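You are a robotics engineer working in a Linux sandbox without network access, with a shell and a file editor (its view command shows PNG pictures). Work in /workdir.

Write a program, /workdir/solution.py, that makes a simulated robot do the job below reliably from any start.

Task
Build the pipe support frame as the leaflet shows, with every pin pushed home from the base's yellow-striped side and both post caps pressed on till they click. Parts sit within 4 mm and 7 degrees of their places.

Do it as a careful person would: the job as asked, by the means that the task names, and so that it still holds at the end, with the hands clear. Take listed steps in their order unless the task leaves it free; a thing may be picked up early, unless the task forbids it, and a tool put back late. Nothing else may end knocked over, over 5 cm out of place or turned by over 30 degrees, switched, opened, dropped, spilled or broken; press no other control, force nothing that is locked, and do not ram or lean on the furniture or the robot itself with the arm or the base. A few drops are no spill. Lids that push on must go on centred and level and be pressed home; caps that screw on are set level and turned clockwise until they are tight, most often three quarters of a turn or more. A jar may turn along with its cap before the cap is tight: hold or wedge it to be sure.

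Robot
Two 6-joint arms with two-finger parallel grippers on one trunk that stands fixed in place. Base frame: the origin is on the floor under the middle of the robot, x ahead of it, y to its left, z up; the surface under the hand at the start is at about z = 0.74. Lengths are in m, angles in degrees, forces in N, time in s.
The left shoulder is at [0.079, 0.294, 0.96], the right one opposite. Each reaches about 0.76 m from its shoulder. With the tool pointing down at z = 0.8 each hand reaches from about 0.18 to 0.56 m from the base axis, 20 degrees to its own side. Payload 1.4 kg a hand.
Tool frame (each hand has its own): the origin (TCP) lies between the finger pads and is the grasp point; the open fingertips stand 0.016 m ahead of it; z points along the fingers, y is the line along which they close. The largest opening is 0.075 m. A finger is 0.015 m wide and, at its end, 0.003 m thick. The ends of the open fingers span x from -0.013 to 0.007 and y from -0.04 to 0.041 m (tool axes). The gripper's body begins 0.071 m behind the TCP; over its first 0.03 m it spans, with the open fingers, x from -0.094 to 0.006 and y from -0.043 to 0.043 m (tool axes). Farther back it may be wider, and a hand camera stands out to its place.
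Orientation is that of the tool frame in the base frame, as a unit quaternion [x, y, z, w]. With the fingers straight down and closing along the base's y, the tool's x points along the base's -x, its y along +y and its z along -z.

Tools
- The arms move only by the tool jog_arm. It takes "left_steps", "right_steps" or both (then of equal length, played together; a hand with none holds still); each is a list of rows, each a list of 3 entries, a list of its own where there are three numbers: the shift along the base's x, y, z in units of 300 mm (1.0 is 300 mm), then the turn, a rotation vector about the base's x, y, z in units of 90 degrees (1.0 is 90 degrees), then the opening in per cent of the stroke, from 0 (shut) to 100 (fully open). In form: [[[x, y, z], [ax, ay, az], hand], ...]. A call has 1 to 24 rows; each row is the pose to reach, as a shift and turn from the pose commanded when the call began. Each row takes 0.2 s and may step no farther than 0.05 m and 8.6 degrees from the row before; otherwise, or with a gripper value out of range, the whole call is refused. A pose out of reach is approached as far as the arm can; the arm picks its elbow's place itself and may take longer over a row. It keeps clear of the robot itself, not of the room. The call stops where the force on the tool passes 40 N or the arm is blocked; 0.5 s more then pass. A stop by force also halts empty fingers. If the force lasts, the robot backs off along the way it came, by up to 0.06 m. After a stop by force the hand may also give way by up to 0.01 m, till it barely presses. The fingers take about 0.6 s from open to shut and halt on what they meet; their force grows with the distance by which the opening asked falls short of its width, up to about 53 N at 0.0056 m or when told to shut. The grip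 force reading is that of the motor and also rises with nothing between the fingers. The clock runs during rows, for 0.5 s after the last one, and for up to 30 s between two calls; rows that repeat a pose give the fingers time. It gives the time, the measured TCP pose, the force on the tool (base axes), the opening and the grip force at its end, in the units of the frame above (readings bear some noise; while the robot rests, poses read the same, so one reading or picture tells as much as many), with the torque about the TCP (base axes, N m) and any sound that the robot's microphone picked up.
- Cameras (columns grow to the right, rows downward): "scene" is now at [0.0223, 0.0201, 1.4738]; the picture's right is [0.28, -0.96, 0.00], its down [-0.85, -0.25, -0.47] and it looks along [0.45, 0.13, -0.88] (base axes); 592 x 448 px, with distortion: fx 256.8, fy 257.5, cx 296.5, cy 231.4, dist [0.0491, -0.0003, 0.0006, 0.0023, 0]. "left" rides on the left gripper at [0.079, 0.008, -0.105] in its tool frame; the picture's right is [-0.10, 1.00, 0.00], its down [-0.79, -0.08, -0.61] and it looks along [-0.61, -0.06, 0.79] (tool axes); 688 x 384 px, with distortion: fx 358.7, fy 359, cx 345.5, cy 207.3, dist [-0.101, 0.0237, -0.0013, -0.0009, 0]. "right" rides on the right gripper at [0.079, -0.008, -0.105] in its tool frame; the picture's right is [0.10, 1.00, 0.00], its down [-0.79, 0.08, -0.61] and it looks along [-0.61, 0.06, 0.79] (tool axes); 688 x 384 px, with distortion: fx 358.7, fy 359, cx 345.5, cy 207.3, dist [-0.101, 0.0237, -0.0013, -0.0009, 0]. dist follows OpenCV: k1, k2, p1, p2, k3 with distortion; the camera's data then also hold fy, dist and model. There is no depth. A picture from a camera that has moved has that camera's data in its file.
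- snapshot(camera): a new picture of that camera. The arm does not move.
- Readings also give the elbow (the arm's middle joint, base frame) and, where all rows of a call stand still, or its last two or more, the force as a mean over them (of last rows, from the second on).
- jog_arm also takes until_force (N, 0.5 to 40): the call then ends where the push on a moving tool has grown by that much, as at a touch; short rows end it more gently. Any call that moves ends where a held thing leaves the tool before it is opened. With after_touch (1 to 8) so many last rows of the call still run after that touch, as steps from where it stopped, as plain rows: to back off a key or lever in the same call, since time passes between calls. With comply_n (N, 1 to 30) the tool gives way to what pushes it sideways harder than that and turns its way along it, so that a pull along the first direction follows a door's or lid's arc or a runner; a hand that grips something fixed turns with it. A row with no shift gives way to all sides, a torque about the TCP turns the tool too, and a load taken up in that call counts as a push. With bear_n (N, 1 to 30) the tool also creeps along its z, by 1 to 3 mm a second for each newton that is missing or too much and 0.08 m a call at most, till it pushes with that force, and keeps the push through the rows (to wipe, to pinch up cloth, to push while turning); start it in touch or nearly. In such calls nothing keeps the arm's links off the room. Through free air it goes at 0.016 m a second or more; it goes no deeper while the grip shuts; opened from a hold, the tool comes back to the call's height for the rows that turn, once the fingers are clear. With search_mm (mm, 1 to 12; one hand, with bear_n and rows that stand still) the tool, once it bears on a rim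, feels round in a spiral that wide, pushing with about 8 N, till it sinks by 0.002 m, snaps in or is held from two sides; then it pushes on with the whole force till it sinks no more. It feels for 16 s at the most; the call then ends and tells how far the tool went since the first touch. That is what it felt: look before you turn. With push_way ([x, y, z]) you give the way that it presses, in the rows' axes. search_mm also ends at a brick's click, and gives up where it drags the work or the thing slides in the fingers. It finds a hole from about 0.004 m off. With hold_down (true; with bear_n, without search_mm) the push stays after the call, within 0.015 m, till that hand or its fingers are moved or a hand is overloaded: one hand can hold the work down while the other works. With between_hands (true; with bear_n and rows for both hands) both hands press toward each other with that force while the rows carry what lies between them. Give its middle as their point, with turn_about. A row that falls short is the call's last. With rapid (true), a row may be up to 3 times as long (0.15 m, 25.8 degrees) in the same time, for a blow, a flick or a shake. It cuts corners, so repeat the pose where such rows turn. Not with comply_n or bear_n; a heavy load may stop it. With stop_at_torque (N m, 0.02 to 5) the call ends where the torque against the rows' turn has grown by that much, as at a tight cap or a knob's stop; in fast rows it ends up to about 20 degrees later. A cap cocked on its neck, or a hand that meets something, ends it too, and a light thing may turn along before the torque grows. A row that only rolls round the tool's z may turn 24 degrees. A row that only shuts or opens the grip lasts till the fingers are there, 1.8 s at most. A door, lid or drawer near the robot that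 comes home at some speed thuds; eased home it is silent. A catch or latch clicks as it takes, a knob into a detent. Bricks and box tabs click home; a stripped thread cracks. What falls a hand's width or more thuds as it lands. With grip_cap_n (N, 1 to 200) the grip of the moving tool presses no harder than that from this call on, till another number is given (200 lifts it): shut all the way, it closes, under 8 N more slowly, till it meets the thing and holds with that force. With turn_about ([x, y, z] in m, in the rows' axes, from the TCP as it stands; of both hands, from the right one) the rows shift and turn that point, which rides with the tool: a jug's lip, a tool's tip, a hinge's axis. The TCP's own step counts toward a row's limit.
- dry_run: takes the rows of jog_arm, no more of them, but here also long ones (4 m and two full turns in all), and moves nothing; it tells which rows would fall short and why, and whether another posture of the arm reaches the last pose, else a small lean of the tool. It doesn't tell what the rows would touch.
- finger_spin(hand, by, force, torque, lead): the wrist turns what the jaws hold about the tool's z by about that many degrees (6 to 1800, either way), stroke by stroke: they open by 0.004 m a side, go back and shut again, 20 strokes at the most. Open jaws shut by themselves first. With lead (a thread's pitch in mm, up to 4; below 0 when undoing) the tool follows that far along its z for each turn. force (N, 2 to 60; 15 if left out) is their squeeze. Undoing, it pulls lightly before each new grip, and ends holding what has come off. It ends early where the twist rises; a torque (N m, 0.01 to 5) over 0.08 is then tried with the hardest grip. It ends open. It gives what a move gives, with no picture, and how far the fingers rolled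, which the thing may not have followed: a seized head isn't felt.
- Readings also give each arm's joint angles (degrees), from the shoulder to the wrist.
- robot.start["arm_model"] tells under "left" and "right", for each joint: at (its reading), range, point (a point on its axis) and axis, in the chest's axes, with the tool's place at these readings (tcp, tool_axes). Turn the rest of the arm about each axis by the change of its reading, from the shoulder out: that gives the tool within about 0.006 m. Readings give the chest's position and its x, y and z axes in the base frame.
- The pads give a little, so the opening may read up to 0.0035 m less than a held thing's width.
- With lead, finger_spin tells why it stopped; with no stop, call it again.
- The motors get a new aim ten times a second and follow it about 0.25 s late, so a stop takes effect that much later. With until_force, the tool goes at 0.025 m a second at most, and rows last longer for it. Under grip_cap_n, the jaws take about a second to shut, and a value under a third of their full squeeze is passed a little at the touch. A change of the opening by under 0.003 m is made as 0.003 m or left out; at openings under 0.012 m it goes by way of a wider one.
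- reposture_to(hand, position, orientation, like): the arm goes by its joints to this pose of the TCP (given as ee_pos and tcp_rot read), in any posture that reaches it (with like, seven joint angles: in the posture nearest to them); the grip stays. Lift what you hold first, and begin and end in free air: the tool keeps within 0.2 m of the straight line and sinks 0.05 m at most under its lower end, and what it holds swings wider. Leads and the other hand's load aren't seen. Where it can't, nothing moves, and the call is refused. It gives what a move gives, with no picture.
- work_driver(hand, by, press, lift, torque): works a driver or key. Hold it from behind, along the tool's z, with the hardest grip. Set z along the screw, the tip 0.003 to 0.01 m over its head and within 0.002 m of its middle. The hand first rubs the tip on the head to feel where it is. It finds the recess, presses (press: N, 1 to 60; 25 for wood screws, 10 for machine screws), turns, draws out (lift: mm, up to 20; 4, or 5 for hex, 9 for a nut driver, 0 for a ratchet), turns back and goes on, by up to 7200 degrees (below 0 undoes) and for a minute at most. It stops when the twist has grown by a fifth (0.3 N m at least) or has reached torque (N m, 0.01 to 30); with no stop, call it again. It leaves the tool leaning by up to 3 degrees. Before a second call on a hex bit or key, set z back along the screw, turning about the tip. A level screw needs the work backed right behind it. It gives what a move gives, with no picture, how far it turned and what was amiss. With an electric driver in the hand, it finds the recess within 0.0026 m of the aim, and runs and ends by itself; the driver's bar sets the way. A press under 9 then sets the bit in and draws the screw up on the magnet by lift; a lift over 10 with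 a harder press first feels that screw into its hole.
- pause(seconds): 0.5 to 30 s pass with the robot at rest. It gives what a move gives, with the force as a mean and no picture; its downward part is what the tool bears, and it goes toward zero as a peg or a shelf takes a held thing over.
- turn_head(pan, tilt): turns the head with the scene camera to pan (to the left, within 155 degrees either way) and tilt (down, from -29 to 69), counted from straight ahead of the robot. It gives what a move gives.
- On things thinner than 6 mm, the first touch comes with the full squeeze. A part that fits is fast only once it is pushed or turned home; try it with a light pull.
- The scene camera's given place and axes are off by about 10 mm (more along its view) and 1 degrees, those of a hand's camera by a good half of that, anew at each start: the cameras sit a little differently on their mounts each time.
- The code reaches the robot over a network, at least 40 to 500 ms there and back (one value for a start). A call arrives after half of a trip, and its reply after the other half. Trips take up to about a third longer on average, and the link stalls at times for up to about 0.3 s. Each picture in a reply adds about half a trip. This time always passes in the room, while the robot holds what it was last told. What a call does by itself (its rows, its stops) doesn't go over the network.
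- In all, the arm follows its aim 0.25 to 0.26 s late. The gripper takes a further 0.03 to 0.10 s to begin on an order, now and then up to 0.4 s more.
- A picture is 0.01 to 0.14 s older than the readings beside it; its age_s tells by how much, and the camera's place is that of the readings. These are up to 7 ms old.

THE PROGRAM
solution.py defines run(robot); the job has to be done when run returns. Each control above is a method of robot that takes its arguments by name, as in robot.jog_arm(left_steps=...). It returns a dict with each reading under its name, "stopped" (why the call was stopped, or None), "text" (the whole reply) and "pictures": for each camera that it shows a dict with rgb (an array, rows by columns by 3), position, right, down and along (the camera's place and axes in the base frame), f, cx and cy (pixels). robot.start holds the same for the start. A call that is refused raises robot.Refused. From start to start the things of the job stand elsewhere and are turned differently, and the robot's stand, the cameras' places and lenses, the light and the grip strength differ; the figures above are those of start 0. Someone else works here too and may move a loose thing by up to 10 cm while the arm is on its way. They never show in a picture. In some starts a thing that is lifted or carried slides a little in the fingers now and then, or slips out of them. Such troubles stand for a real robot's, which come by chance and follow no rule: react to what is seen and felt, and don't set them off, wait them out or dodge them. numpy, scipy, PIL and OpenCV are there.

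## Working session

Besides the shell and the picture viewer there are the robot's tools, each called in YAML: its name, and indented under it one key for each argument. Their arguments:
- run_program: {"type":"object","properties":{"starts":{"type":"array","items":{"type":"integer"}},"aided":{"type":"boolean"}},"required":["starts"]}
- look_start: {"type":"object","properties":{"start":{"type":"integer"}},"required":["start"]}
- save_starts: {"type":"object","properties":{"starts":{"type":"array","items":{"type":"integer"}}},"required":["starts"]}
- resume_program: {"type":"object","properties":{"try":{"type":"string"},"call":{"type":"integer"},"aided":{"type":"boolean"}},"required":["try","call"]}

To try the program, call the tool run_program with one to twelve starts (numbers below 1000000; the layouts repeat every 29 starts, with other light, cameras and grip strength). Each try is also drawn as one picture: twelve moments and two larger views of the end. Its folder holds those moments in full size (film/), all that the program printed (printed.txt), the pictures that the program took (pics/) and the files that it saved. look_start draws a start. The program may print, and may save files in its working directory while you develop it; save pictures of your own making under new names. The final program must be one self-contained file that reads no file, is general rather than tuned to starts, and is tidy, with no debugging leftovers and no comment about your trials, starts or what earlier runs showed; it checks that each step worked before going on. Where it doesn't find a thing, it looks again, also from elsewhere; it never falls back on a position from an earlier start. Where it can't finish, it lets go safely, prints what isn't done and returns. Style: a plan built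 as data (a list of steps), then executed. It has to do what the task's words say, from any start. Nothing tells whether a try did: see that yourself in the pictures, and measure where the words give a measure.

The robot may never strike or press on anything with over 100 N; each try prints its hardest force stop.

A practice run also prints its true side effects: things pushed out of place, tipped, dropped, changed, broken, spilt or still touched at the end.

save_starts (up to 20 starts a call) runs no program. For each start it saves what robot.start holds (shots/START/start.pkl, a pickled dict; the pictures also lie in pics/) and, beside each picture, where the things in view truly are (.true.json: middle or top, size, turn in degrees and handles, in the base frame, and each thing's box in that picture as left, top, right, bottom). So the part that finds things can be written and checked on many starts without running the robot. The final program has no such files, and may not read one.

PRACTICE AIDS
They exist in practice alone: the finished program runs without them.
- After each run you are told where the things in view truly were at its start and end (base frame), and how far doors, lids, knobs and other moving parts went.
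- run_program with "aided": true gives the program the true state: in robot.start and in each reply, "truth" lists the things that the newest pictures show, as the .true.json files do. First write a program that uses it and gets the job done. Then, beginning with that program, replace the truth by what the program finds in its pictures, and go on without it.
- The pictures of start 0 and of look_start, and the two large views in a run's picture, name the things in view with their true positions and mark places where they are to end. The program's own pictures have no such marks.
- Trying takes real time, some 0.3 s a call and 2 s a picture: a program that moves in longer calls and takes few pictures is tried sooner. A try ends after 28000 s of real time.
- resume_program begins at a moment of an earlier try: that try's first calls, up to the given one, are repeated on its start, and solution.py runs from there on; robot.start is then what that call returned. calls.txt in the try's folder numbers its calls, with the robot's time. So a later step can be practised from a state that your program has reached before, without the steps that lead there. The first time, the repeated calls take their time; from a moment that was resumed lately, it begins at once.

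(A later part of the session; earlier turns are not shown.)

View /workdir/view/a.png

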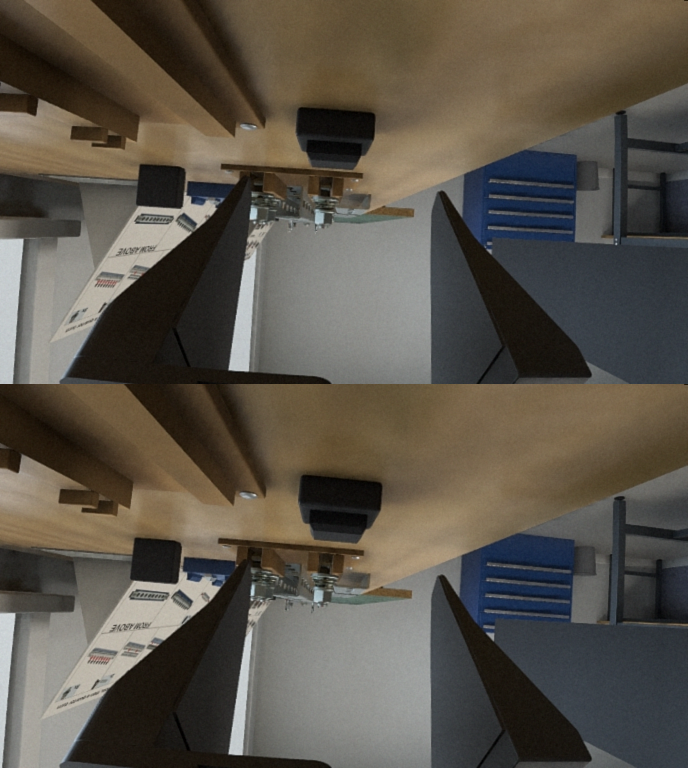

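```bash
cd /workdir; cat src/62_find.py; grep -n -i "cap" src/25_parts.py; grep "search 98[02]\|search 1030" runs/031_start321/notes.txt
```

```text
# ---------------------------------------------------------------- finding things by their colours

WOOD, GREY, RED, NEAR_RED, BLUE, AMBER, DARK, BRIGHT_LINE = range(8)
NOWHERE = np.zeros(3)
SLATE = np.array([-0.04, 0, 0.03])
WEARERS = {RED: ("pin", "post"), NEAR_RED: ("pin", "post"), BLUE: ("cradle",),
           BRIGHT_LINE: ("pin", "post", "bar", "holder", "leaflet")}


def ramp(values, low, high):
    return np.clip(2 * (values - low) / (high - low) - 1, -1, 1)


def lattice(x, y, z):
    return list(itertools.product(x, y, z))


def colour_cast(picture):
    """A camera's tint, as logs by channel, going by the open grey fingers or by the robot's slate stand."""
    if picture.arm:
        camera, points, tint = MOUNTS[picture.arm.name], lattice((-25, -15, -5), (-45, 45), range(-45, -15, 3)), 0
    else:
        camera, points, tint = picture.given, lattice(range(60, 140, 10), range(-150, 151, 15), [860]), SLATE
    logs = np.log(picture.sample(picture.project(apply(inverse(camera), np.array(points) * MM))[None])[0] + 8)
    return np.median(logs - logs[:, 1:2], axis=0) - tint


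def colour_maps(picture, cast, blur):
    """How much each pixel is of each colour, from -1 to 1, going by the colour of the table top."""
    red, green, blue = np.moveaxis(np.log(picture.smooth + 8) - cast.astype(np.float32), 2, 0)
    tan = (red - blue > 0.3) & (np.abs(red - green - 0.27) < 0.23) & (green > 3.9)
    if tan.mean() < 0.03:
        return np.zeros((8, *red.shape), np.float32)
    warm = (red - blue) / np.median((red - blue)[tan])
    pink, bright = red - green - warm * np.median((red - green)[tan]), green - np.median(green[tan])
    reds = ramp(cv2.GaussianBlur(pink, (0, 0), 0.6), 0.03, 0.12)
    small, large = (np.ones((2 * int(size * blur) + 1,) * 2) for size in (1, 7))
    maps = (np.minimum(ramp(warm, 0.4, 0.75), -reds),
            np.minimum(-ramp(warm, 0.35, 0.75), ramp(warm, -1.3, -0.6)),
            cv2.dilate(reds, small),
            cv2.dilate(reds, large),
            -ramp(warm, -1.1, -0.4),
            np.minimum(ramp(warm, 0.95, 1.35), -reds),
            -ramp(bright, -0.8, 0.2),
            ramp(cv2.dilate(cv2.morphologyEx(bright, cv2.MORPH_TOPHAT, large), small), 0.08, 0.3))
    return np.array([cv2.GaussianBlur(layer, (0, 0), blur / 2) for layer in maps])


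class Marks:
    """Points of a thing (mm) at which a colour shows, or with a weight below 0, doesn't.

    A point counts where both of its normals face the camera, with a cosine of `slant` at least.
    """

    def __init__(self, colour, weight, points, first=NOWHERE, second=NOWHERE, slant=0.15):
        self.colour, self.weight, self.points, self.slant = colour, weight, np.array(points, float) * MM, slant
        self.normals = [np.broadcast_to(normal, self.points.shape) for normal in (first, second)]


def halo(colour, weight, limits, margin, count=2):
    """Marks just outside a box's outline, from whichever side it is seen."""
    limits, rows = np.array(limits, float), []
    for a, b in itertools.permutations(range(3), 2):
        for up_a, up_b, share in itertools.product((0, 1), (0, 1), (np.arange(count) + 0.5) / count):
            first, second = np.eye(3)[a] * (2 * up_a - 1), np.eye(3)[b] * (2 * up_b - 1)
            point = limits @ [1 - share, share]
            point[[a, b]] = limits[a, up_a], limits[b, up_b]
            rows.append((point + margin * (first + second), first, -second))
    return Marks(colour, weight, *map(np.array, zip(*rows)))


def post_rings():
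    rows = [(apply(turn, (POST_HALF, dy, z + dz)), turn[:3, 0]) for turn in turns_about(EZ, 4) for z in RINGED_HOLES
            for dy, dz in ((-6.5, 0), (6.5, 0), (0, -6.5), (0, 6.5))]
    return Marks(RED, 3, *map(np.array, zip(*rows)), slant=0.4)


LETTERING = [Marks(BRIGHT_LINE, 0.7 * side, lattice(np.arange(-30, 31, 4), (-44 * side, -38 * side), [PLATE])) for side in (1, -1)]
# The turns that leave a thing looking much the same.
REVERSALS = {"base": spin(EZ, 180), "post": shift(z=sum(RINGED_HOLES) * MM) @ spin(EX, 180)}
MARKS = {
    "post": [Marks(NEAR_RED, 0.5, lattice([0], [0], RINGED_HOLES)),
             Marks(BRIGHT_LINE, 1, [(x, y, POST_LENGTH) for x in (-14, 0, 14) for y in (-14, 0, 14) if x or y], EZ, slant=0.8),
             Marks(DARK, 0.5, lattice((-4, 4), (-4, 4), [POST_LENGTH]), EZ, slant=0.8), post_rings(),
             Marks(RED, -1, lattice([0], [0], (15, 30, 100, 170, 180))),
             Marks(GREY, 1, [(x, y, POST_LENGTH) for x in (-13.5, 0, 13.5) for y in (-13.5, 0, 13.5)]),
             Marks(DARK, 0.5, lattice((-10, 10), (-10, 10), [3])), halo(WOOD, 0.5, square(0, POST_HALF, 0, POST_LENGTH), 6)],
    "leaflet": [Marks(GREY, 1, lattice([0], (-195, 0, 195), (12, 70))),
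                Marks(GREY, 1.5, lattice([0], np.arange(-200, 201, 50), (8, 40, 140, 270))),
                Marks(WOOD, 1, lattice([-12], np.arange(-200, 201, 40), [-5])),
                Marks(WOOD, 1, lattice([0], (-225, 225), (10, 35, 60)))],
    "base": [Marks(GREY, 1, lattice((-125, 0, 125), (-42, 42), [PLATE])),
             Marks(GREY, 1, lattice(np.linspace(-133, 133, 7), (-48, 0, 48), [PLATE])),
             halo(GREY, -2, ((-140, 140), (-55, 55), (0, PLATE)), 7, 4),
             Marks(DARK, 0.5, lattice((-POST_X, POST_X), (-8, 8), (30, 50))), *LETTERING],
    "bar": [Marks(GREY, 1, lattice((-70, -25, 25, 70), [0], [BAR_HEIGHT])),
            Marks(GREY, 1, lattice((-65, -35, -15, 15, 35, 65), (-9, 9), [BAR_HEIGHT])),
            Marks(GREY, 1, lattice((-118, -100, -82, 82, 100, 118), (-18, 18), [BAR_HEIGHT])
                  + lattice((-118, 118), [0], [BAR_HEIGHT])),
            halo(GREY, -2, ((-120, 120), (-17, 17), (0, BAR_HEIGHT)), 7, 4),
            Marks(DARK, 0.5, lattice((-POST_X, POST_X), (-5, 5), [22]))],
    "rack": [Marks(RED, 3, lattice((-35, -25), (-52, 0, 52), [23])), Marks(RED, -1, lattice([-30], (-78, -26, 26, 78), [23])),
             Marks(GREY, 2, lattice((-10, 5, 30), (-52, 0, 52), [23])), Marks(WOOD, 1, lattice((0, 30), (-26, 26), [5]))],
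    "holder": [Marks(AMBER, 2, lattice((-9, 9), (-9, 9), (15, 33))), Marks(DARK, 2, lattice((-9, 9), (-9, 9), (15, 33))),
               halo(DARK, -2, square(0, 21, 5, 36), 6), Marks(BRIGHT_LINE, 1, lattice((-28, 28), (-28, 28), [5.5]))],
    "cradle": [Marks(BLUE, 2, lattice((-15, 15), (-13, 13), (14, 22))), halo(BLUE, -1, ((-22, 22), (-19.5, 19.5), (0, 30)), 4)],
    "cap": [Marks(GREY, 2, lattice((-13, 13), (-13, 13), (12, 20))), halo(GREY, -2, square(0, 18, CAP_PLUG - 3, CAP_HEIGHT), 5),
            Marks(DARK, 1, lattice((-13, 13), (-13, 13), (10, 16)))],
    "pin": [Marks(RED, 2, lattice((-37, -23), (-3, 3), [0])), halo(RED, -1, ((-PIN_TIP, PIN_HEAD), (-8, 8), (-8, 8)), 6),
            Marks(GREY, 2, lattice(np.arange(-12, 37, 6), [0], [0])),
            Marks(BRIGHT_LINE, 1, lattice(np.arange(-12, 37, 6), [0], [0]))],
}


class Sighting:
    """A picture as colours, with what is known to stand at each pixel and how far off."""

    def __init__(self, bench, picture, cast):
        self.bench, self.picture = bench, picture
        width, height = picture.size
        self.rays = picture.rays(np.mgrid[:height, :width][::-1].reshape(2, -1).T).reshape(height, width, 3)
        self.camera = self.depths = self.owners = None
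        self.redraw()
        blur = max(0.7, 1.5 * MM * picture.focal[0] / (self.camera[2, 3] - TABLE + 0.05))
        self.maps, self.glare = colour_maps(picture, cast, blur), (1 + ramp(picture.smooth[..., 1], 232, 250)) / 2

    def redraw(self):
        bench, arm = self.bench, self.picture.arm
        self.camera = bench.eye(self.picture).mean
        self.depths, self.owners = np.full(self.rays.shape[:2], np.inf), np.full(self.rays.shape[:2], -1)
        screens = bench.screens(arm) + ([(arm.tool, hand_solids(round(arm.width)), MM)] if arm else [])
        for owner, (place, solids, margin) in enumerate(screens):
            local = inverse(place) @ self.camera
            for solid in solids if solids is not SHAPES["rack"].solids else ():
                corners = apply(inverse(local), solid.corners)
                pixels = self.picture.project(corners)
                low, high = np.maximum([pixels.min(axis=0) - 12, pixels.max(axis=0) + 12], 0).astype(int)
                window = np.s_[low[1]:high[1], low[0]:high[0]] if corners[:, 2].min() > 0.02 else np.s_[:, :]
                rays = self.rays[window]
                if rays.size and corners[:, 2].max() > 0:
                    depths = 2 * solid.entry(local[:3, 3], apply(local, 2 * rays.reshape(-1, 3)), margin + 2 * MM)
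                    depths = depths.reshape(rays.shape[:2])
                    self.owners[window][depths < self.depths[window]] = owner
                    self.depths[window] = np.minimum(self.depths[window], depths)

    def read(self, thing, marks, turn, spots):
        """For a thing turned so, at each of the spots: how some marks agree, the share that shows, and whether any could."""
        eye = (self.camera[:3, 3] - spots - turn[:3, 3]) @ turn[:3, :3]
        facing = np.all([unit(eye) @ normal.T >= marks.slant * normal.any(axis=1) for normal in marks.normals], axis=0)
        points = (apply(turn, marks.points) - self.camera[:3, 3]) @ self.camera[:3, :3] + (spots @ self.camera[:3, :3])[:, None]
        pixels = np.rint(self.picture.project(points)).astype(int)
        inside = np.clip(pixels, 0, self.picture.size - 1)
        at = inside[..., 1], inside[..., 0]
        free = self.depths[at] > (points[..., 2] if marks.colour in WEARERS else 9)
        free &= ~np.isin(self.owners[at], [i for i, other in enumerate(self.bench.things) if other.kind in WEARERS.get(marks.colour, ())])
        if thing in self.bench.things:
            free |= self.owners[at] == self.bench.things.index(thing)
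        shows = facing & free & (inside == pixels).all(axis=2) & (points[..., 2] > 0.02)
        agreement = self.maps[marks.colour][at] * np.sign(marks.weight)
        if marks.colour in (WOOD, GREY):
            agreement += self.glare[at] * np.maximum(0.4 - agreement, 0)
        count = np.maximum(facing.sum(axis=1), 1)
        return (agreement * shows).sum(axis=1) / count * abs(marks.weight), shows.sum(axis=1) / count, facing.any(axis=1)

    def rate(self, thing, place):
        """How well the colours that show agree with a thing at place (-1 to 1), and the share of it that shows."""
        scores, shares, live = np.hstack([self.read(thing, marks, place, np.zeros((1, 3))) for marks in MARKS[thing.kind]])
        weights = live * np.abs([marks.weight for marks in MARKS[thing.kind]])
        return scores.sum() / max(shares @ weights, 1e-6), min(shares[0], shares @ weights / weights.sum())

    def lead(self, thing, place):
        """By how much (-2 to 2) the colours favour a thing at place over the same thing reversed."""
        if thing.kind == "base":
            return sum(self.read(thing, marks, place, np.zeros((1, 3)))[0][0] for marks in LETTERING) / 0.7
        local = inverse(self.camera) @ place
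        local = settle(self.picture, DRILLING, local, local, spread(20, (10, 10, 2))).place
        return self.footing(local) - self.footing(local @ REVERSALS["post"])

    def footing(self, local):
        """How plainly (-1 to 1) a post's metal goes on past its first hole as it does at the foot: 24 mm, not 20."""
        face = min((local @ turn for turn in turns_about(EZ, 4)), key=lambda face: face[:3, 0] @ face[:3, 3])
        points = apply(face, np.array(lattice([POST_HALF], (-8, -4, 0, 4, 8), POST_HOLES[0] - np.array((16, 22, 27)))) * MM)
        shows = self.picture.shows(points).reshape(-1, 3).all(axis=1)
        pixels = self.picture.project(points).reshape(-1, 3, 2)
        metal, between, beyond = np.swapaxes(np.log(self.picture.sample(pixels) + 8), 0, 1)
        plain = np.minimum(np.linalg.norm(pixels[:, 0] - pixels[:, 2], axis=1) / 8, 1) ** 2
        step = beyond - metal
        return np.mean(shows * plain * np.clip(((beyond + metal - 2 * between) * step).sum(axis=1) / ((step ** 2).sum(axis=1) + 0.1), -1, 1))

    def likely_places(self, thing, lie, spots):
        """Unlike places whose colours suit a thing, the best first, among a lie's turns at some spots."""
        found, every = [], MARKS[thing.kind]
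        seen = self.picture.project(apply(inverse(self.camera), spots))
        spots = spots[((seen > -30) & (seen < self.picture.size + 30)).all(axis=1)]
        for turn in lie.turns():
            keys = [self.read(thing, every[key], turn, spots)[0] / every[key].weight for key in lie.keys]
            live = spots[np.max(keys, axis=0) > 0.2]
            scores = sum(self.read(thing, marks, turn, live)[0] for marks in every)
            found += [(scores[i], turn, live[i]) for i in np.argsort(-scores)[:40]]
        places, total = [], sum(abs(marks.weight) for marks in every)
        for score, turn, spot in sorted(found, key=lambda entry: -entry[0])[:1500]:
            place = pose(spot) @ turn
            if score > 0.15 * total and all(np.abs(apply(place - other, thing.shape.skin)).max() > 0.012 for other in places):
                places.append(place)
                yield place
14:CAP_PLUG, CAP_HEIGHT = 9, 23
123:def cap_shape():
125:    s = Shape(2, square(0, 18, CAP_PLUG, CAP_HEIGHT), square(0, 12.5, 0, CAP_PLUG))
126:    s.solids += [box(*square(0, 17.6, CAP_PLUG + 0.4, CAP_HEIGHT - 0.4)), box(*square(0, 12, 0.5, CAP_PLUG))]
127:    s.frame((0, 0), 18, CAP_HEIGHT, 1, radius=1.5)
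128:    s.frame((0, 0), 18, CAP_PLUG, -1, radius=1.5, cue=DARKER)
129:    s.uprights((0, 0), 18, CAP_PLUG, CAP_HEIGHT, 1.5, DARKER)
131:    s.uprights((0, 0), 12.5, 1, CAP_PLUG, 0, DARKER)
173:          "cradle": cradle_shape(), "cap": cap_shape(), "rack": rack_shape(), "holder": holder_shape(),
[980]   search 980 cap new FOUND c0 [0.472, 0.38, 0.74] y30 t0 n119 sup 0.93 sur 0 col 0.75 sh 1.00 ok | [0.472, 0.376, 0.74] y0 t0 n119 sup 0.94 sur 5 col 0.75 sh 1.00 ok
[982]   search 982 cap old FOUND c1 [0.472, 0.388, 0.74] y30 t0 n143 sup 0.86 sur 5 col 0.96 sh 1.00 ok | [0.468, 0.388, 0.74] y0 t0 n143 sup 0.86 sur 7 col 0.95 sh 1.00 ok
[1030]   search 1030 cap old FOUND c1 [0.292, 0.3, 0.74] y0 t0 n129 sup 0.92 sur 3 col 0.98 sh 1.00 ok | [0.292, 0.3, 0.74] y75 t0 n129 sup 0.92 sur 4 col 0.98 sh 1.00 ok
```

```bash
cd /workdir; cat src/65_survey.py src/30_fit.py
```

```text
# ---------------------------------------------------------------- knowing where everything is

COUNTS = {"rack": 2, "post": 2, "leaflet": 1, "base": 1, "bar": 2, "holder": 2, "cradle": 2, "cap": 2, "pin": 6}
ORDER = "rack", "pin", "leaflet", "base", "bar", "post", "holder", "cradle", "cap", "pin"
LANDMARKS = "base", "rack", "bar"
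HEAD_VIEWS = (0, 58), (12, 62), (-12, 55)
GRID = 4 * MM
CLOSE = 0.48
JOB_MARGIN = 0.23


@dataclass
class Lie:
    """Some ways in which a kind of thing may lie."""
    rests: list
    yaws: range
    support: float      # the share of its edges that has to show
    stride: int = 1     # how coarsely to look
    tip: float = 0.05   # how far it may tip, in degrees
    two_ways: bool = False
    keys: tuple = (0,)  # the marks of which one has to show

    def turns(self):
        return [spin(EZ, yaw) @ rest for rest in self.rests for yaw in self.yaws]

    def doubt(self, mm):
        return spread((mm, mm, 0.3 + self.tip), (self.tip, self.tip, self.yaws.step))


@dataclass
class Find:
    worth: float
    lie: Lie
    place: np.ndarray
    found: Fit
    sure: bool


def leaning_post(degrees):
    height = POST_LENGTH / 2 * abs(np.sin(degrees * DEG)) + POST_HALF * np.cos(degrees * DEG)
    return shift(z=height * MM) @ spin(EY, 90 - degrees) @ shift(z=-POST_LENGTH / 2 * MM)


def leaning_pin(degrees):
    return shift(z=(PIN_TIP * abs(np.sin(degrees * DEG)) + (2 if degrees > 0 else 8)) * MM) @ spin(EY, degrees)


LIES = {
    "rack": [Lie([np.eye(4)], range(-3, 4, 3), 0.4)],
    "post": [Lie(RESTS["post"][:1], range(0, 90, 13), 0.5, keys=(0, 1, 2)),
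             Lie([leaning_post(degrees) for degrees in (0, -15, 15, -30, 30, 45)], range(0, 360, 8), 0.58, tip=8, two_ways=True)],
    "leaflet": [Lie([spin(EY, LEAFLET_LEAN)], range(-24, 25, 3), 0.5, stride=2, tip=0.5)],
    "base": [Lie([np.eye(4)], range(0, 360, 5), 0.55, stride=2, two_ways=True)],
    "bar": [Lie(RESTS["bar"][:1], range(0, 180, 4), 0.62), Lie(RESTS["bar"][1:], range(0, 180, 4), 0.66)],
    "holder": [Lie([np.eye(4)], range(-3, 4, 3), 0.4)],
    "cradle": [Lie(RESTS["cradle"][:1], range(0, 180, 15), 0.55), Lie(RESTS["cradle"][1:], range(0, 360, 15), 0.55)],
    "cap": [Lie(RESTS["cap"][:1], range(0, 90, 15), 0.65), Lie(RESTS["cap"][1:2], range(0, 90, 15), 0.65),
            Lie(RESTS["cap"][2:], range(0, 360, 15), 0.75, tip=5)],
    "pin": [Lie([RESTS["pin"][0], *map(leaning_pin, (-15, -30, 20))], range(0, 360, 10), 0.55, tip=6)],
}
IN_RACK = Lie([np.eye(4)], range(0, 1, 3), 0.5, tip=1)


class Surveyor:
    def __init__(self, bench):
        self.bench, self.belief = bench, bench.belief
        self.head_views, self.vacated = itertools.cycle(HEAD_VIEWS), []
        self.casts = {picture.arm: colour_cast(picture) for picture in bench.lenses.values()}
        self.grid = np.stack(np.meshgrid(np.arange(0.12, 0.85, GRID), np.arange(-0.8, 0.8, GRID), TABLE, indexing="ij"), -1)[:, :, 0]

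    def sight(self, picture):
        return Sighting(self.bench, picture, self.casts[picture.arm])

    def map_table(self, sighting):
        """Takes the table top to be the least rectangle round its wood."""
        wood = sighting.read(None, Marks(WOOD, 1, [NOWHERE]), np.eye(4), self.grid.reshape(-1, 3))[0] > 0.3
        wood = cv2.morphologyEx(wood.reshape(self.grid.shape[:2]).astype(np.uint8), cv2.MORPH_OPEN, np.ones((5, 5)))
        count, labels = cv2.connectedComponents(wood)
        if count < 2:
            raise Setback("the table isn't to be seen")
        top = self.grid[labels == 1 + np.bincount(labels.flat)[1:].argmax(), :2]
        self.bench.table_edges = ConvexHull(cv2.boxPoints(cv2.minAreaRect(top.astype(np.float32)))).equations

    def fence_off(self):
        """Keeps the hands off the other job, which lies beyond the left rack."""
        end = max(self.bench.place(rack)[1, 3] for rack in self.bench.of_kind("rack")) + JOB_MARGIN
        self.bench.table_edges = np.vstack([self.bench.table_edges, (0, 1, 0.04 - end)])
        self.bench.keep_out = [(np.eye(4), np.array([((0, 1), (end, 1), (TABLE, TABLE + 0.06)),
                                                     ((0.35, 1), (end + 0.15, 1), (TABLE, TABLE + 0.3))]))]

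    def candidates(self, sighting, thing):
        """For each way in which the thing may lie, the likeliest first: that way, and the places that its colours suit."""
        if thing.kind == "pin":
            seats = [self.bench.place(rack) @ seat for rack in self.bench.of_kind("rack") for seat in RACK_SEATS]
            yield IN_RACK, [seat for seat in seats if np.prod(sighting.rate(thing, seat)) > 0.1]
            if len(self.bench.of_kind("post")) < COUNTS["post"]:
                return
        others = [other for other in self.bench.things if other is not thing and other.kind in ("base", "bar", "holder", thing.kind)]
        others += self.bench.of_kind({"holder": "rack", "post": "pin"}.get(thing.kind))
        obstacles = Obstacles([(shift(z=-2.5 * MM) @ place, bulk) for place, bulk in self.bench.bodies(others)])
        for lie in LIES[thing.kind]:
            spots = self.grid[::lie.stride, ::lie.stride].reshape(-1, 3)
            places = sighting.likely_places(thing, lie, spots[self.bench.table_room(spots) > -0.03])
            apart = (place for place in places if obstacles.room([(place[None], 0.85 * thing.shape.skin, 0)])[0] > -2 * MM)
            turns = (np.eye(4), REVERSALS[thing.kind]) if lie.two_ways else (np.eye(4),)
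            yield lie, (place @ turn for place in itertools.islice(apart, 6) for turn in turns)

    def appraise(self, sighting, thing, lie, place):
        """Fits a thing near a place that its colours suit; gives None if the picture doesn't bear it out."""
        bench, picture, camera = self.bench, sighting.picture, sighting.camera
        sight = place[:3, 3] - camera[:3, 3]
        cov = lie.doubt(3 * lie.stride) + block_diag(np.outer(sight, sight) / 80 ** 2, spread(0, (0.7, 0.7, 0))[3:, 3:])
        bench.screen_off(picture, camera, bench.screens(picture.arm, [thing]), place, thing.shape, 20)
        shape = FULL_RACK if thing.kind == "rack" else thing.shape
        found = fit(picture, shape, inverse(camera) @ place, in_axes(place, cov))
        score, share = sighting.rate(thing, camera @ found.place)
        close = bool(picture.arm) and np.linalg.norm(sight) < CLOSE
        needed = lie.support * (1 if picture.arm else 0 if lie is IN_RACK else 0.9)
        if share > 0.4 and score > 0.3 and found.support >= needed and found.points > 40:
            lead = sighting.lead(thing, camera @ found.place) if lie.two_ways else 0
            sure = close and share > 0.6 and (lead > 0.3 or not lie.two_ways)
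            return Find(found.worth + 0.5 * score + 0.3 * share + 0.2 * min(lead, 0), lie, place, found, sure)

    def search(self, sighting, thing):
        """Puts a thing where a picture shows it best; gives whether it does show it."""
        best, known = None, thing in self.bench.things and thing.kind != "leaflet"
        for lie, places in self.candidates(sighting, thing):
            finds = [find for place in places if (find := self.appraise(sighting, thing, lie, place))
                     and (find.sure or not known or gap(place, self.bench.place(thing))[0] < 0.015)]
            find = max(finds, key=lambda find: find.worth, default=None)
            if find and (not best or find.worth > best.worth + (0.12 if find.sure else 0.25)):
                best = find
            if best and (best.worth > 1.3 or lie is IN_RACK):
                break
        if best and (best.sure or not known):
            self.bench.put(thing, None, best.place, in_axes(best.place, best.lie.doubt(30)))
            guess = self.bench.eye(sighting.picture).inverse() @ self.bench.guess(thing)
            self.belief.learn(guess, best.found, FIT_FLOOR if best.sure else spread(2, 1.5))
            thing.credit = int(best.sure or thing.kind in ("rack", "leaflet"))
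            sighting.redraw()
        return bool(best)

    def review(self, sighting, thing):
        """Checks a thing against a picture. One that isn't sure is found afresh from close by, or given up."""
        place = self.bench.place(thing)
        score, share = sighting.rate(thing, place)
        close = sighting.picture.arm and np.linalg.norm((sighting.camera - place)[:3, 3]) < CLOSE
        if share > 0.7 and score < 0.1 and (close or not sighting.picture.arm):
            thing.credit = min(thing.credit, 0) - 1
        if share > 0.7 and thing.credit < 1 and (close or thing.kind == "leaflet") and not self.search(sighting, thing):
            thing.credit -= 1
            if thing.credit < -2:
                self.vacated.append(place[:3, 3])
                self.bench.lose(thing)
                sighting.redraw()

    def scan(self, sighting, kinds=ORDER):
        """Checks the things of some kinds against a picture, and looks in it for those that are missing."""
        for kind in kinds:
            for thing in self.bench.of_kind(kind):
                if thing.parent is None and (kind not in ("rack", "holder") or thing.credit < 1):
                    self.review(sighting, thing)
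            while sum(thing.credit >= 0 for thing in self.bench.of_kind(kind)) < COUNTS[kind]:
                if not self.search(sighting, Thing(kind)):
                    break
            if sum(thing.credit > 0 for thing in self.bench.of_kind(kind)) >= COUNTS[kind]:
                for thing in self.bench.of_kind(kind):
                    if thing.credit < 1:
                        self.bench.lose(thing)
                        sighting.redraw()

    def unknown(self):
        """The layer over the table in which things may stand unseen, and distances to look from."""
        posts = self.bench.of_kind("post")
        tall = sum(post.credit > 0 or self.bench.place(post)[2, 2] > 0.9 for post in posts) < COUNTS["post"]
        layer = np.array([((0.17, 1), (-1, 1), (TABLE, TABLE + (POST_LENGTH * MM if tall else 0.04)))])
        return [(np.eye(4), layer)], np.array((0.36, 0.43) if tall else (0.27, 0.33))

    def overview(self):
        pan, tilt = next(self.head_views)
        self.bench.robot.turn_head(pan=pan, tilt=tilt)
        return self.sight(self.bench.snap())

    def first_look(self):
        """Takes both hands up and aside, and finds what the scene camera can."""
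        for arm in self.bench.arms:
            if not arm.parked:
                arm.glide(shift(z=max(0, 0.99 - arm.tool[2, 3])) @ arm.tool)
                arm.swing(arm.solve(arm.parking))
        sighting = self.overview()
        self.map_table(sighting)
        self.scan(sighting, ["rack"])
        if self.bench.of_kind("rack"):
            self.fence_off()
        self.scan(sighting)
        for kind in ("rack", "base", "leaflet"):
            if len(self.bench.of_kind(kind)) < COUNTS[kind]:
                raise Setback(f"a {kind} isn't to be seen")

    def calibrate(self):
        """Lets each hand's camera look at the bench from unlike postures, which shows the flaws of its arm."""
        bench = self.bench
        base = bench.of_kind("base")[0]
        for arm in bench.arms:
            bench.other(arm).park()
            rack = max(bench.of_kind("rack"), key=lambda thing: arm.side * bench.place(thing)[1, 3])
            visited, pictures, seen = [], [], 0
            for target in (base, base, rack, base, rack, base):
                layer, distances = self.unknown()
                tools = bench.viewpoints(arm, bench.place(target)[:3, 3], distances + 0.04, layer)
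                joints = arm.solve(tools)
                if visited:
                    novelty = np.linalg.norm(joints[:, None] - visited, axis=2).min(axis=1)
                else:
                    novelty = -np.linalg.norm(joints - arm.joints, axis=1)
                if len(tools):
                    arm.travel(tools[novelty.argmax()], layer)
                visited.append(arm.joints)
                pictures.append(bench.snap(arm))
                if bench.measure(pictures[-1], target):
                    seen += 1
                    for thing in bench.things:
                        if thing is not target and thing.kind in LANDMARKS:
                            bench.measure(pictures[-1], thing)
            bench.measure_hand(arm, pictures)
            if seen < 3:
                raise Setback(f"the {arm.name} hand's camera doesn't find the base")
        bench.caution = 1

    def peer_at(self, shape, place):
        """Scans a hand's picture from where as much as can be of a shape at place would show."""
        bench, point = self.bench, apply(place, shape.skin.mean(axis=0))
        there = [thing for thing in bench.things if thing.shape is shape and gap(bench.place(thing), place)[0] < MM]
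        views, (layer, distances) = [], self.unknown()
        for arm in bench.arms:
            picture, screens = bench.lenses[arm.name], bench.screens(arm, there)
            tools = bench.viewpoints(arm, point, distances, layer) if arm.side * point[1] > -0.1 else []
            for tool in tools:
                camera = tool @ self.belief.means[arm, "camera"]
                bench.screen_off(picture, camera, screens, place, shape)
                share = Outline(picture, shape, inverse(camera) @ place).share
                views.append((share - 0.3 * gap(tool, arm.tool)[0] + 0.15 * bench.rng.random(), arm, tool))
        if views:
            _, arm, tool = max(views, key=lambda view: view[0])
            bench.other(arm).park()
            arm.reopen(STROKE)
            arm.travel(tool, layer)
            picture = bench.snap(arm)
            for thing in bench.things:
                if thing.credit > 0 and thing.kind != "leaflet":
                    bench.measure(picture, thing)
            self.scan(self.sight(picture), [kind for kind in ORDER if kind != "leaflet"])

    def look_closer(self):
        """Looks at each thing that isn't sure from close by, and then all over the table while a part is missing."""
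        bench = self.bench
        sweep = self.grid[33::45, ::55].reshape(-1, 3)
        sweep = sorted(sweep[bench.table_room(sweep) > -0.03], key=lambda point: point[1])
        tries = Counter()
        for _ in range(40):
            unsure = [thing for thing in bench.things if thing.credit < 1 and tries[thing] < 4]
            if unsure:
                hand = min(bench.arms, key=lambda arm: arm.parked).tool
                thing = min(unsure, key=lambda thing: gap(bench.place(thing), hand)[0])
                tries[thing] += 1
                self.peer_at(thing.shape, bench.place(thing))
            elif sweep and any(len(bench.of_kind(kind)) < COUNTS[kind] for kind in (*GRIPS, "holder")):
                self.peer_at(SHAPES["cap"], pose((self.vacated or sweep).pop()))
            else:
                break
        self.vacated = []

    def look_round(self):
        self.scan(self.overview())
        self.look_closer()

# ---------------------------------------------------------------- fitting shapes to pictures

class Picture:
    """A camera's picture, with the lens model and the solids that stand in the way."""

    def __init__(self, data, arm=None):
        self.arm = arm
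        self.rgb = np.ascontiguousarray(data["rgb"])
        self.smooth = cv2.GaussianBlur(self.rgb.astype(np.float32), (0, 0), 0.6)
        self.size = np.array(self.rgb.shape[1::-1])
        self.focal = np.array([data["f"], data.get("fy", data["f"])])
        self.centre = np.array([data["cx"], data["cy"]]) - 0.5
        self.dist = np.array(data.get("dist", np.zeros(5)), float)
        axes = np.column_stack([data["right"], data["down"], data["along"]])
        self.given = pose(data["position"], Rotation.from_matrix(axes).as_matrix())
        self.blockers = []

    def project(self, points):
        depth = np.maximum(points[..., 2], 1e-3)
        x, y = points[..., 0] / depth, points[..., 1] / depth
        k1, k2, p1, p2, k3 = self.dist
        r2 = np.minimum(x * x + y * y, 4.0)
        radial = 1 + r2 * (k1 + r2 * (k2 + r2 * k3))
        return np.stack([x * radial + 2 * p1 * x * y + p2 * (r2 + 2 * x * x),
                         y * radial + 2 * p2 * x * y + p1 * (r2 + 2 * y * y)], axis=-1) * self.focal + self.centre

    def rays(self, pixels):
        matrix = np.array([[self.focal[0], 0, self.centre[0]], [0, self.focal[1], self.centre[1]], [0, 0, 1]])
        flat = cv2.undistortPoints(np.asarray(pixels, float).reshape(-1, 1, 2), matrix, self.dist)[:, 0]
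        return np.column_stack([flat, np.ones(len(flat))])

    def shows(self, points, border=4):
        """Which points (camera axes) lie in the picture with nothing known in front of them."""
        pixels = self.project(points)
        keep = (points[:, 2] > 0.02) & (pixels > border).all(1) & (pixels < self.size - 1 - border).all(1)
        for place, solids, margin in self.blockers:
            back = inverse(place)
            local = apply(back, points)
            for solid in solids:
                keep[keep] = ~solid.hides(back[:3, 3], local[keep], margin)
        return keep

    def sample(self, pixels, image=None):
        image = self.smooth if image is None else image
        pixels = pixels.astype(np.float32)
        return cv2.remap(image, pixels[..., 0], pixels[..., 1], cv2.INTER_LINEAR, borderMode=cv2.BORDER_REPLICATE)


class Outline:
    """The edges of a shape as they would show in a picture with the shape at `place` (camera axes)."""

    def __init__(self, picture, shape, place):
        at, tangent, out, cue, trust, edge = shape.seen_from(inverse(place)[:3, 3])
        keep = picture.shows(apply(place, at))
        self.share = keep.mean() if len(keep) else 0.0
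        self.picture, self.place = picture, place
        self.at, self.cue, self.trust, self.edge = at[keep], cue[keep], trust[keep], edge[keep]
        self.pixels = self.pixels_at(place)
        along = unit(picture.project(apply(place, self.at + 1e-4 * tangent[keep])) - self.pixels)
        self.normal = along[:, ::-1] * [1, -1]
        outward = picture.project(apply(place, self.at + 1e-4 * out[keep])) - self.pixels
        self.normal *= np.where((outward * self.normal).sum(1) < 0, -1, 1)[:, None]
        self.flaw = 0.25 ** 2 + (0.15 * MM * picture.focal[0] / apply(place, self.at)[:, 2]) ** 2
        self.weight = self.trust / (0.5 ** 2 + self.flaw * np.bincount(self.edge)[self.edge] / 2)

    def pixels_at(self, place):
        return self.picture.project(apply(place, self.at))

    def offsets(self, place):
        """How far each point moves along its normal, in pixels, if the shape stands at place."""
        return ((self.pixels_at(place) - self.pixels) * self.normal).sum(1)

    def jacobian(self):
        return np.column_stack([self.offsets(nudge(self.place, 1e-5 * e)) for e in np.eye(6)]) / 1e-5

    def profiles(self, reach):
        """Edge strength (about 1 for a plain edge) along each point's normal, every half pixel."""
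        steps = np.arange(-reach - 0.5, reach + 1, 0.5)
        line = self.pixels[:, None] + steps[None, :, None] * self.normal[:, None]
        along = self.normal[:, None, ::-1] * [1, -1]
        before, middle, after = (self.picture.sample(line + k * along) for k in (-1.5, 0, 1.5))
        colour = (before + middle + after) / 3
        inward = colour[:, :-2] - colour[:, 2:]
        cued = np.maximum((inward * CUES[self.cue][:, None]).sum(2), 0)
        slope = np.where(self.cue[:, None] == ANY, np.linalg.norm(inward, axis=2), cued)
        askew = np.linalg.norm(after - before, axis=2)[:, 1:-1] / 3
        straight = slope ** 2 / (slope ** 2 + 2 * askew ** 2 + 1e-6)
        scale = 3.0 + 0.05 * colour[:, 1:-1].mean(2)
        return steps[1:-1], slope, slope * straight / scale

    def candidates(self, reach, count=4):
        """The strongest edges across each point: their offsets in pixels and their merits in 0..1."""
        steps, slope, strength = self.profiles(reach)
        low, mid, high = slope[:, :-2], slope[:, 1:-1], slope[:, 2:]
        peaks = np.where((mid >= low) & (mid > high), strength[:, 1:-1], 0)
        where = steps[1:-1] + 0.25 * (high - low) / np.maximum(2 * mid - low - high, 1e-6)
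        best = np.argsort(-peaks, axis=1)[:, :count]
        peaks = np.take_along_axis(peaks, best, 1)
        merit = peaks ** 2 / (peaks ** 2 + 0.6 ** 2) * (peaks / (peaks[:, :1] + 1e-6)) ** 0.25
        return np.where(peaks > 0, np.take_along_axis(where, best, 1), 1e3), merit


@dataclass
class Fit:
    """A fitted pose, what the picture says about it (info, pull), and the share of its edges that show.

    Its freedom is the log of the number of unlike poses among which it was sought.
    """
    place: np.ndarray
    info: np.ndarray = field(default_factory=lambda: np.zeros((6, 6)))
    pull: np.ndarray = field(default_factory=lambda: np.zeros(6))
    support: float = 0.0
    points: int = 0
    surprise: float = 0.0
    freedom: float = 0.0

    @property
    def worth(self):
        return self.support - 0.004 * self.surprise


def settle(picture, shape, start, prior, cov, reaches=(6, 3, 2.5)):
    """Draws a shape's edges onto the picture's, from `start`, against a prior belief (prior, cov).

    Blur and glare make outlines swell or shrink, so a seventh unknown stands for that.
    """
    place = start
    for reach in reaches:
        outline = Outline(picture, shape, place)
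        if len(outline.at) < 8:
            return Fit(start)
        found, merit = outline.candidates(reach)
        jacobian = np.column_stack([outline.jacobian(), outline.trust == 1])
        stiffness = np.linalg.inv(block_diag(cov, outline.flaw.mean()))
        back, step = np.r_[step_between(place, prior), 0], np.zeros(7)
        leeway = np.minimum((jacobian[:, :6] @ cov * jacobian[:, :6]).sum(1, keepdims=True), reach ** 2 / 4 - 1)
        for part in (1, 0.5, 0.25, 0.1, 0, 0):
            match = merit * np.exp(-0.5 * (found - (jacobian @ step)[:, None]) ** 2 / (0.8 ** 2 + part * leeway))
            share = match / (match.sum(1, keepdims=True) + 0.15)
            info = (jacobian.T * (outline.weight * share.sum(1))) @ jacobian
            pull = jacobian.T @ (outline.weight * (share * np.where(share > 0, found, 0)).sum(1))
            step = np.linalg.solve(info + stiffness, pull + stiffness @ back)
        place = nudge(place, step[:6])
    hits = (merit * np.exp(-0.5 * (found - (jacobian @ step)[:, None]) ** 2)).max(1)
    off = step_between(prior, place)
    swell = info[:6, 6] / (info[6, 6] + stiffness[6, 6])
    info, pull = info[:6, :6] - np.outer(swell, info[6, :6]), pull[:6] - swell * pull[6]
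    return Fit(place, info, pull - info @ step[:6], np.average(hits, weights=outline.trust), len(hits),
               off @ stiffness[:6, :6] @ off)


def fit(picture, shape, prior, cov, tries=3):
    """Finds a shape near where it is believed to be (camera axes), anywhere within that belief."""
    outline = Outline(picture, shape, prior)
    if len(outline.at) < 8:
        return Fit(prior)
    root = np.linalg.cholesky(cov)
    moves = outline.jacobian() @ root
    _, sizes, ways = np.linalg.svd(moves / np.sqrt(len(moves)), full_matrices=False)
    if sizes[0] < 1.2:
        return settle(picture, shape, prior, prior, cov)
    reach = int(np.clip(3.5 * np.linalg.norm(moves, axis=1).max(), 6, 70))
    steps, _, strength = outline.profiles(reach)
    merit = (strength ** 2 / (strength ** 2 + 1.0)).astype(np.float32)
    rng = np.random.default_rng(0)
    draws = np.vstack([np.zeros(6), rng.normal(size=(2500, 6)) * 1.3 * np.minimum(sizes / 2, 1)]) @ ways
    rows = np.arange(len(moves))
    for blur in np.geomspace(max(sizes[0] / 3, 1.0), 1.0, 4):
        soft = cv2.GaussianBlur(cv2.dilate(merit, np.ones((1, 2 * int(blur) + 1))), (0, 1), 2 * blur)
        index = np.clip(np.rint((draws @ moves.T - steps[0]) * 2).astype(int), 0, len(steps) - 1)
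        score = soft[rows, index] @ outline.trust / outline.trust.sum() - 0.003 * (draws ** 2).sum(1)
        kept = []
        for i in np.argsort(-score)[:400]:
            if all(np.linalg.norm(ways @ (draws[i] - other) * sizes) > 1.5 * blur for other in kept):
                kept.append(draws[i])
                if len(kept) == 10:
                    break
        jitter = rng.normal(size=(120, 6)) * np.minimum(0.7 * blur / sizes, 0.6) @ ways
        draws = (np.array(kept)[:, None] + np.vstack([np.zeros(6), jitter])).reshape(-1, 6)
    fits = [settle(picture, shape, nudge(prior, root @ draw), prior, cov) for draw in kept[:tries]]
    return replace(max(fits, key=lambda found: found.worth), freedom=np.log(np.maximum(sizes, 1)).sum())
```

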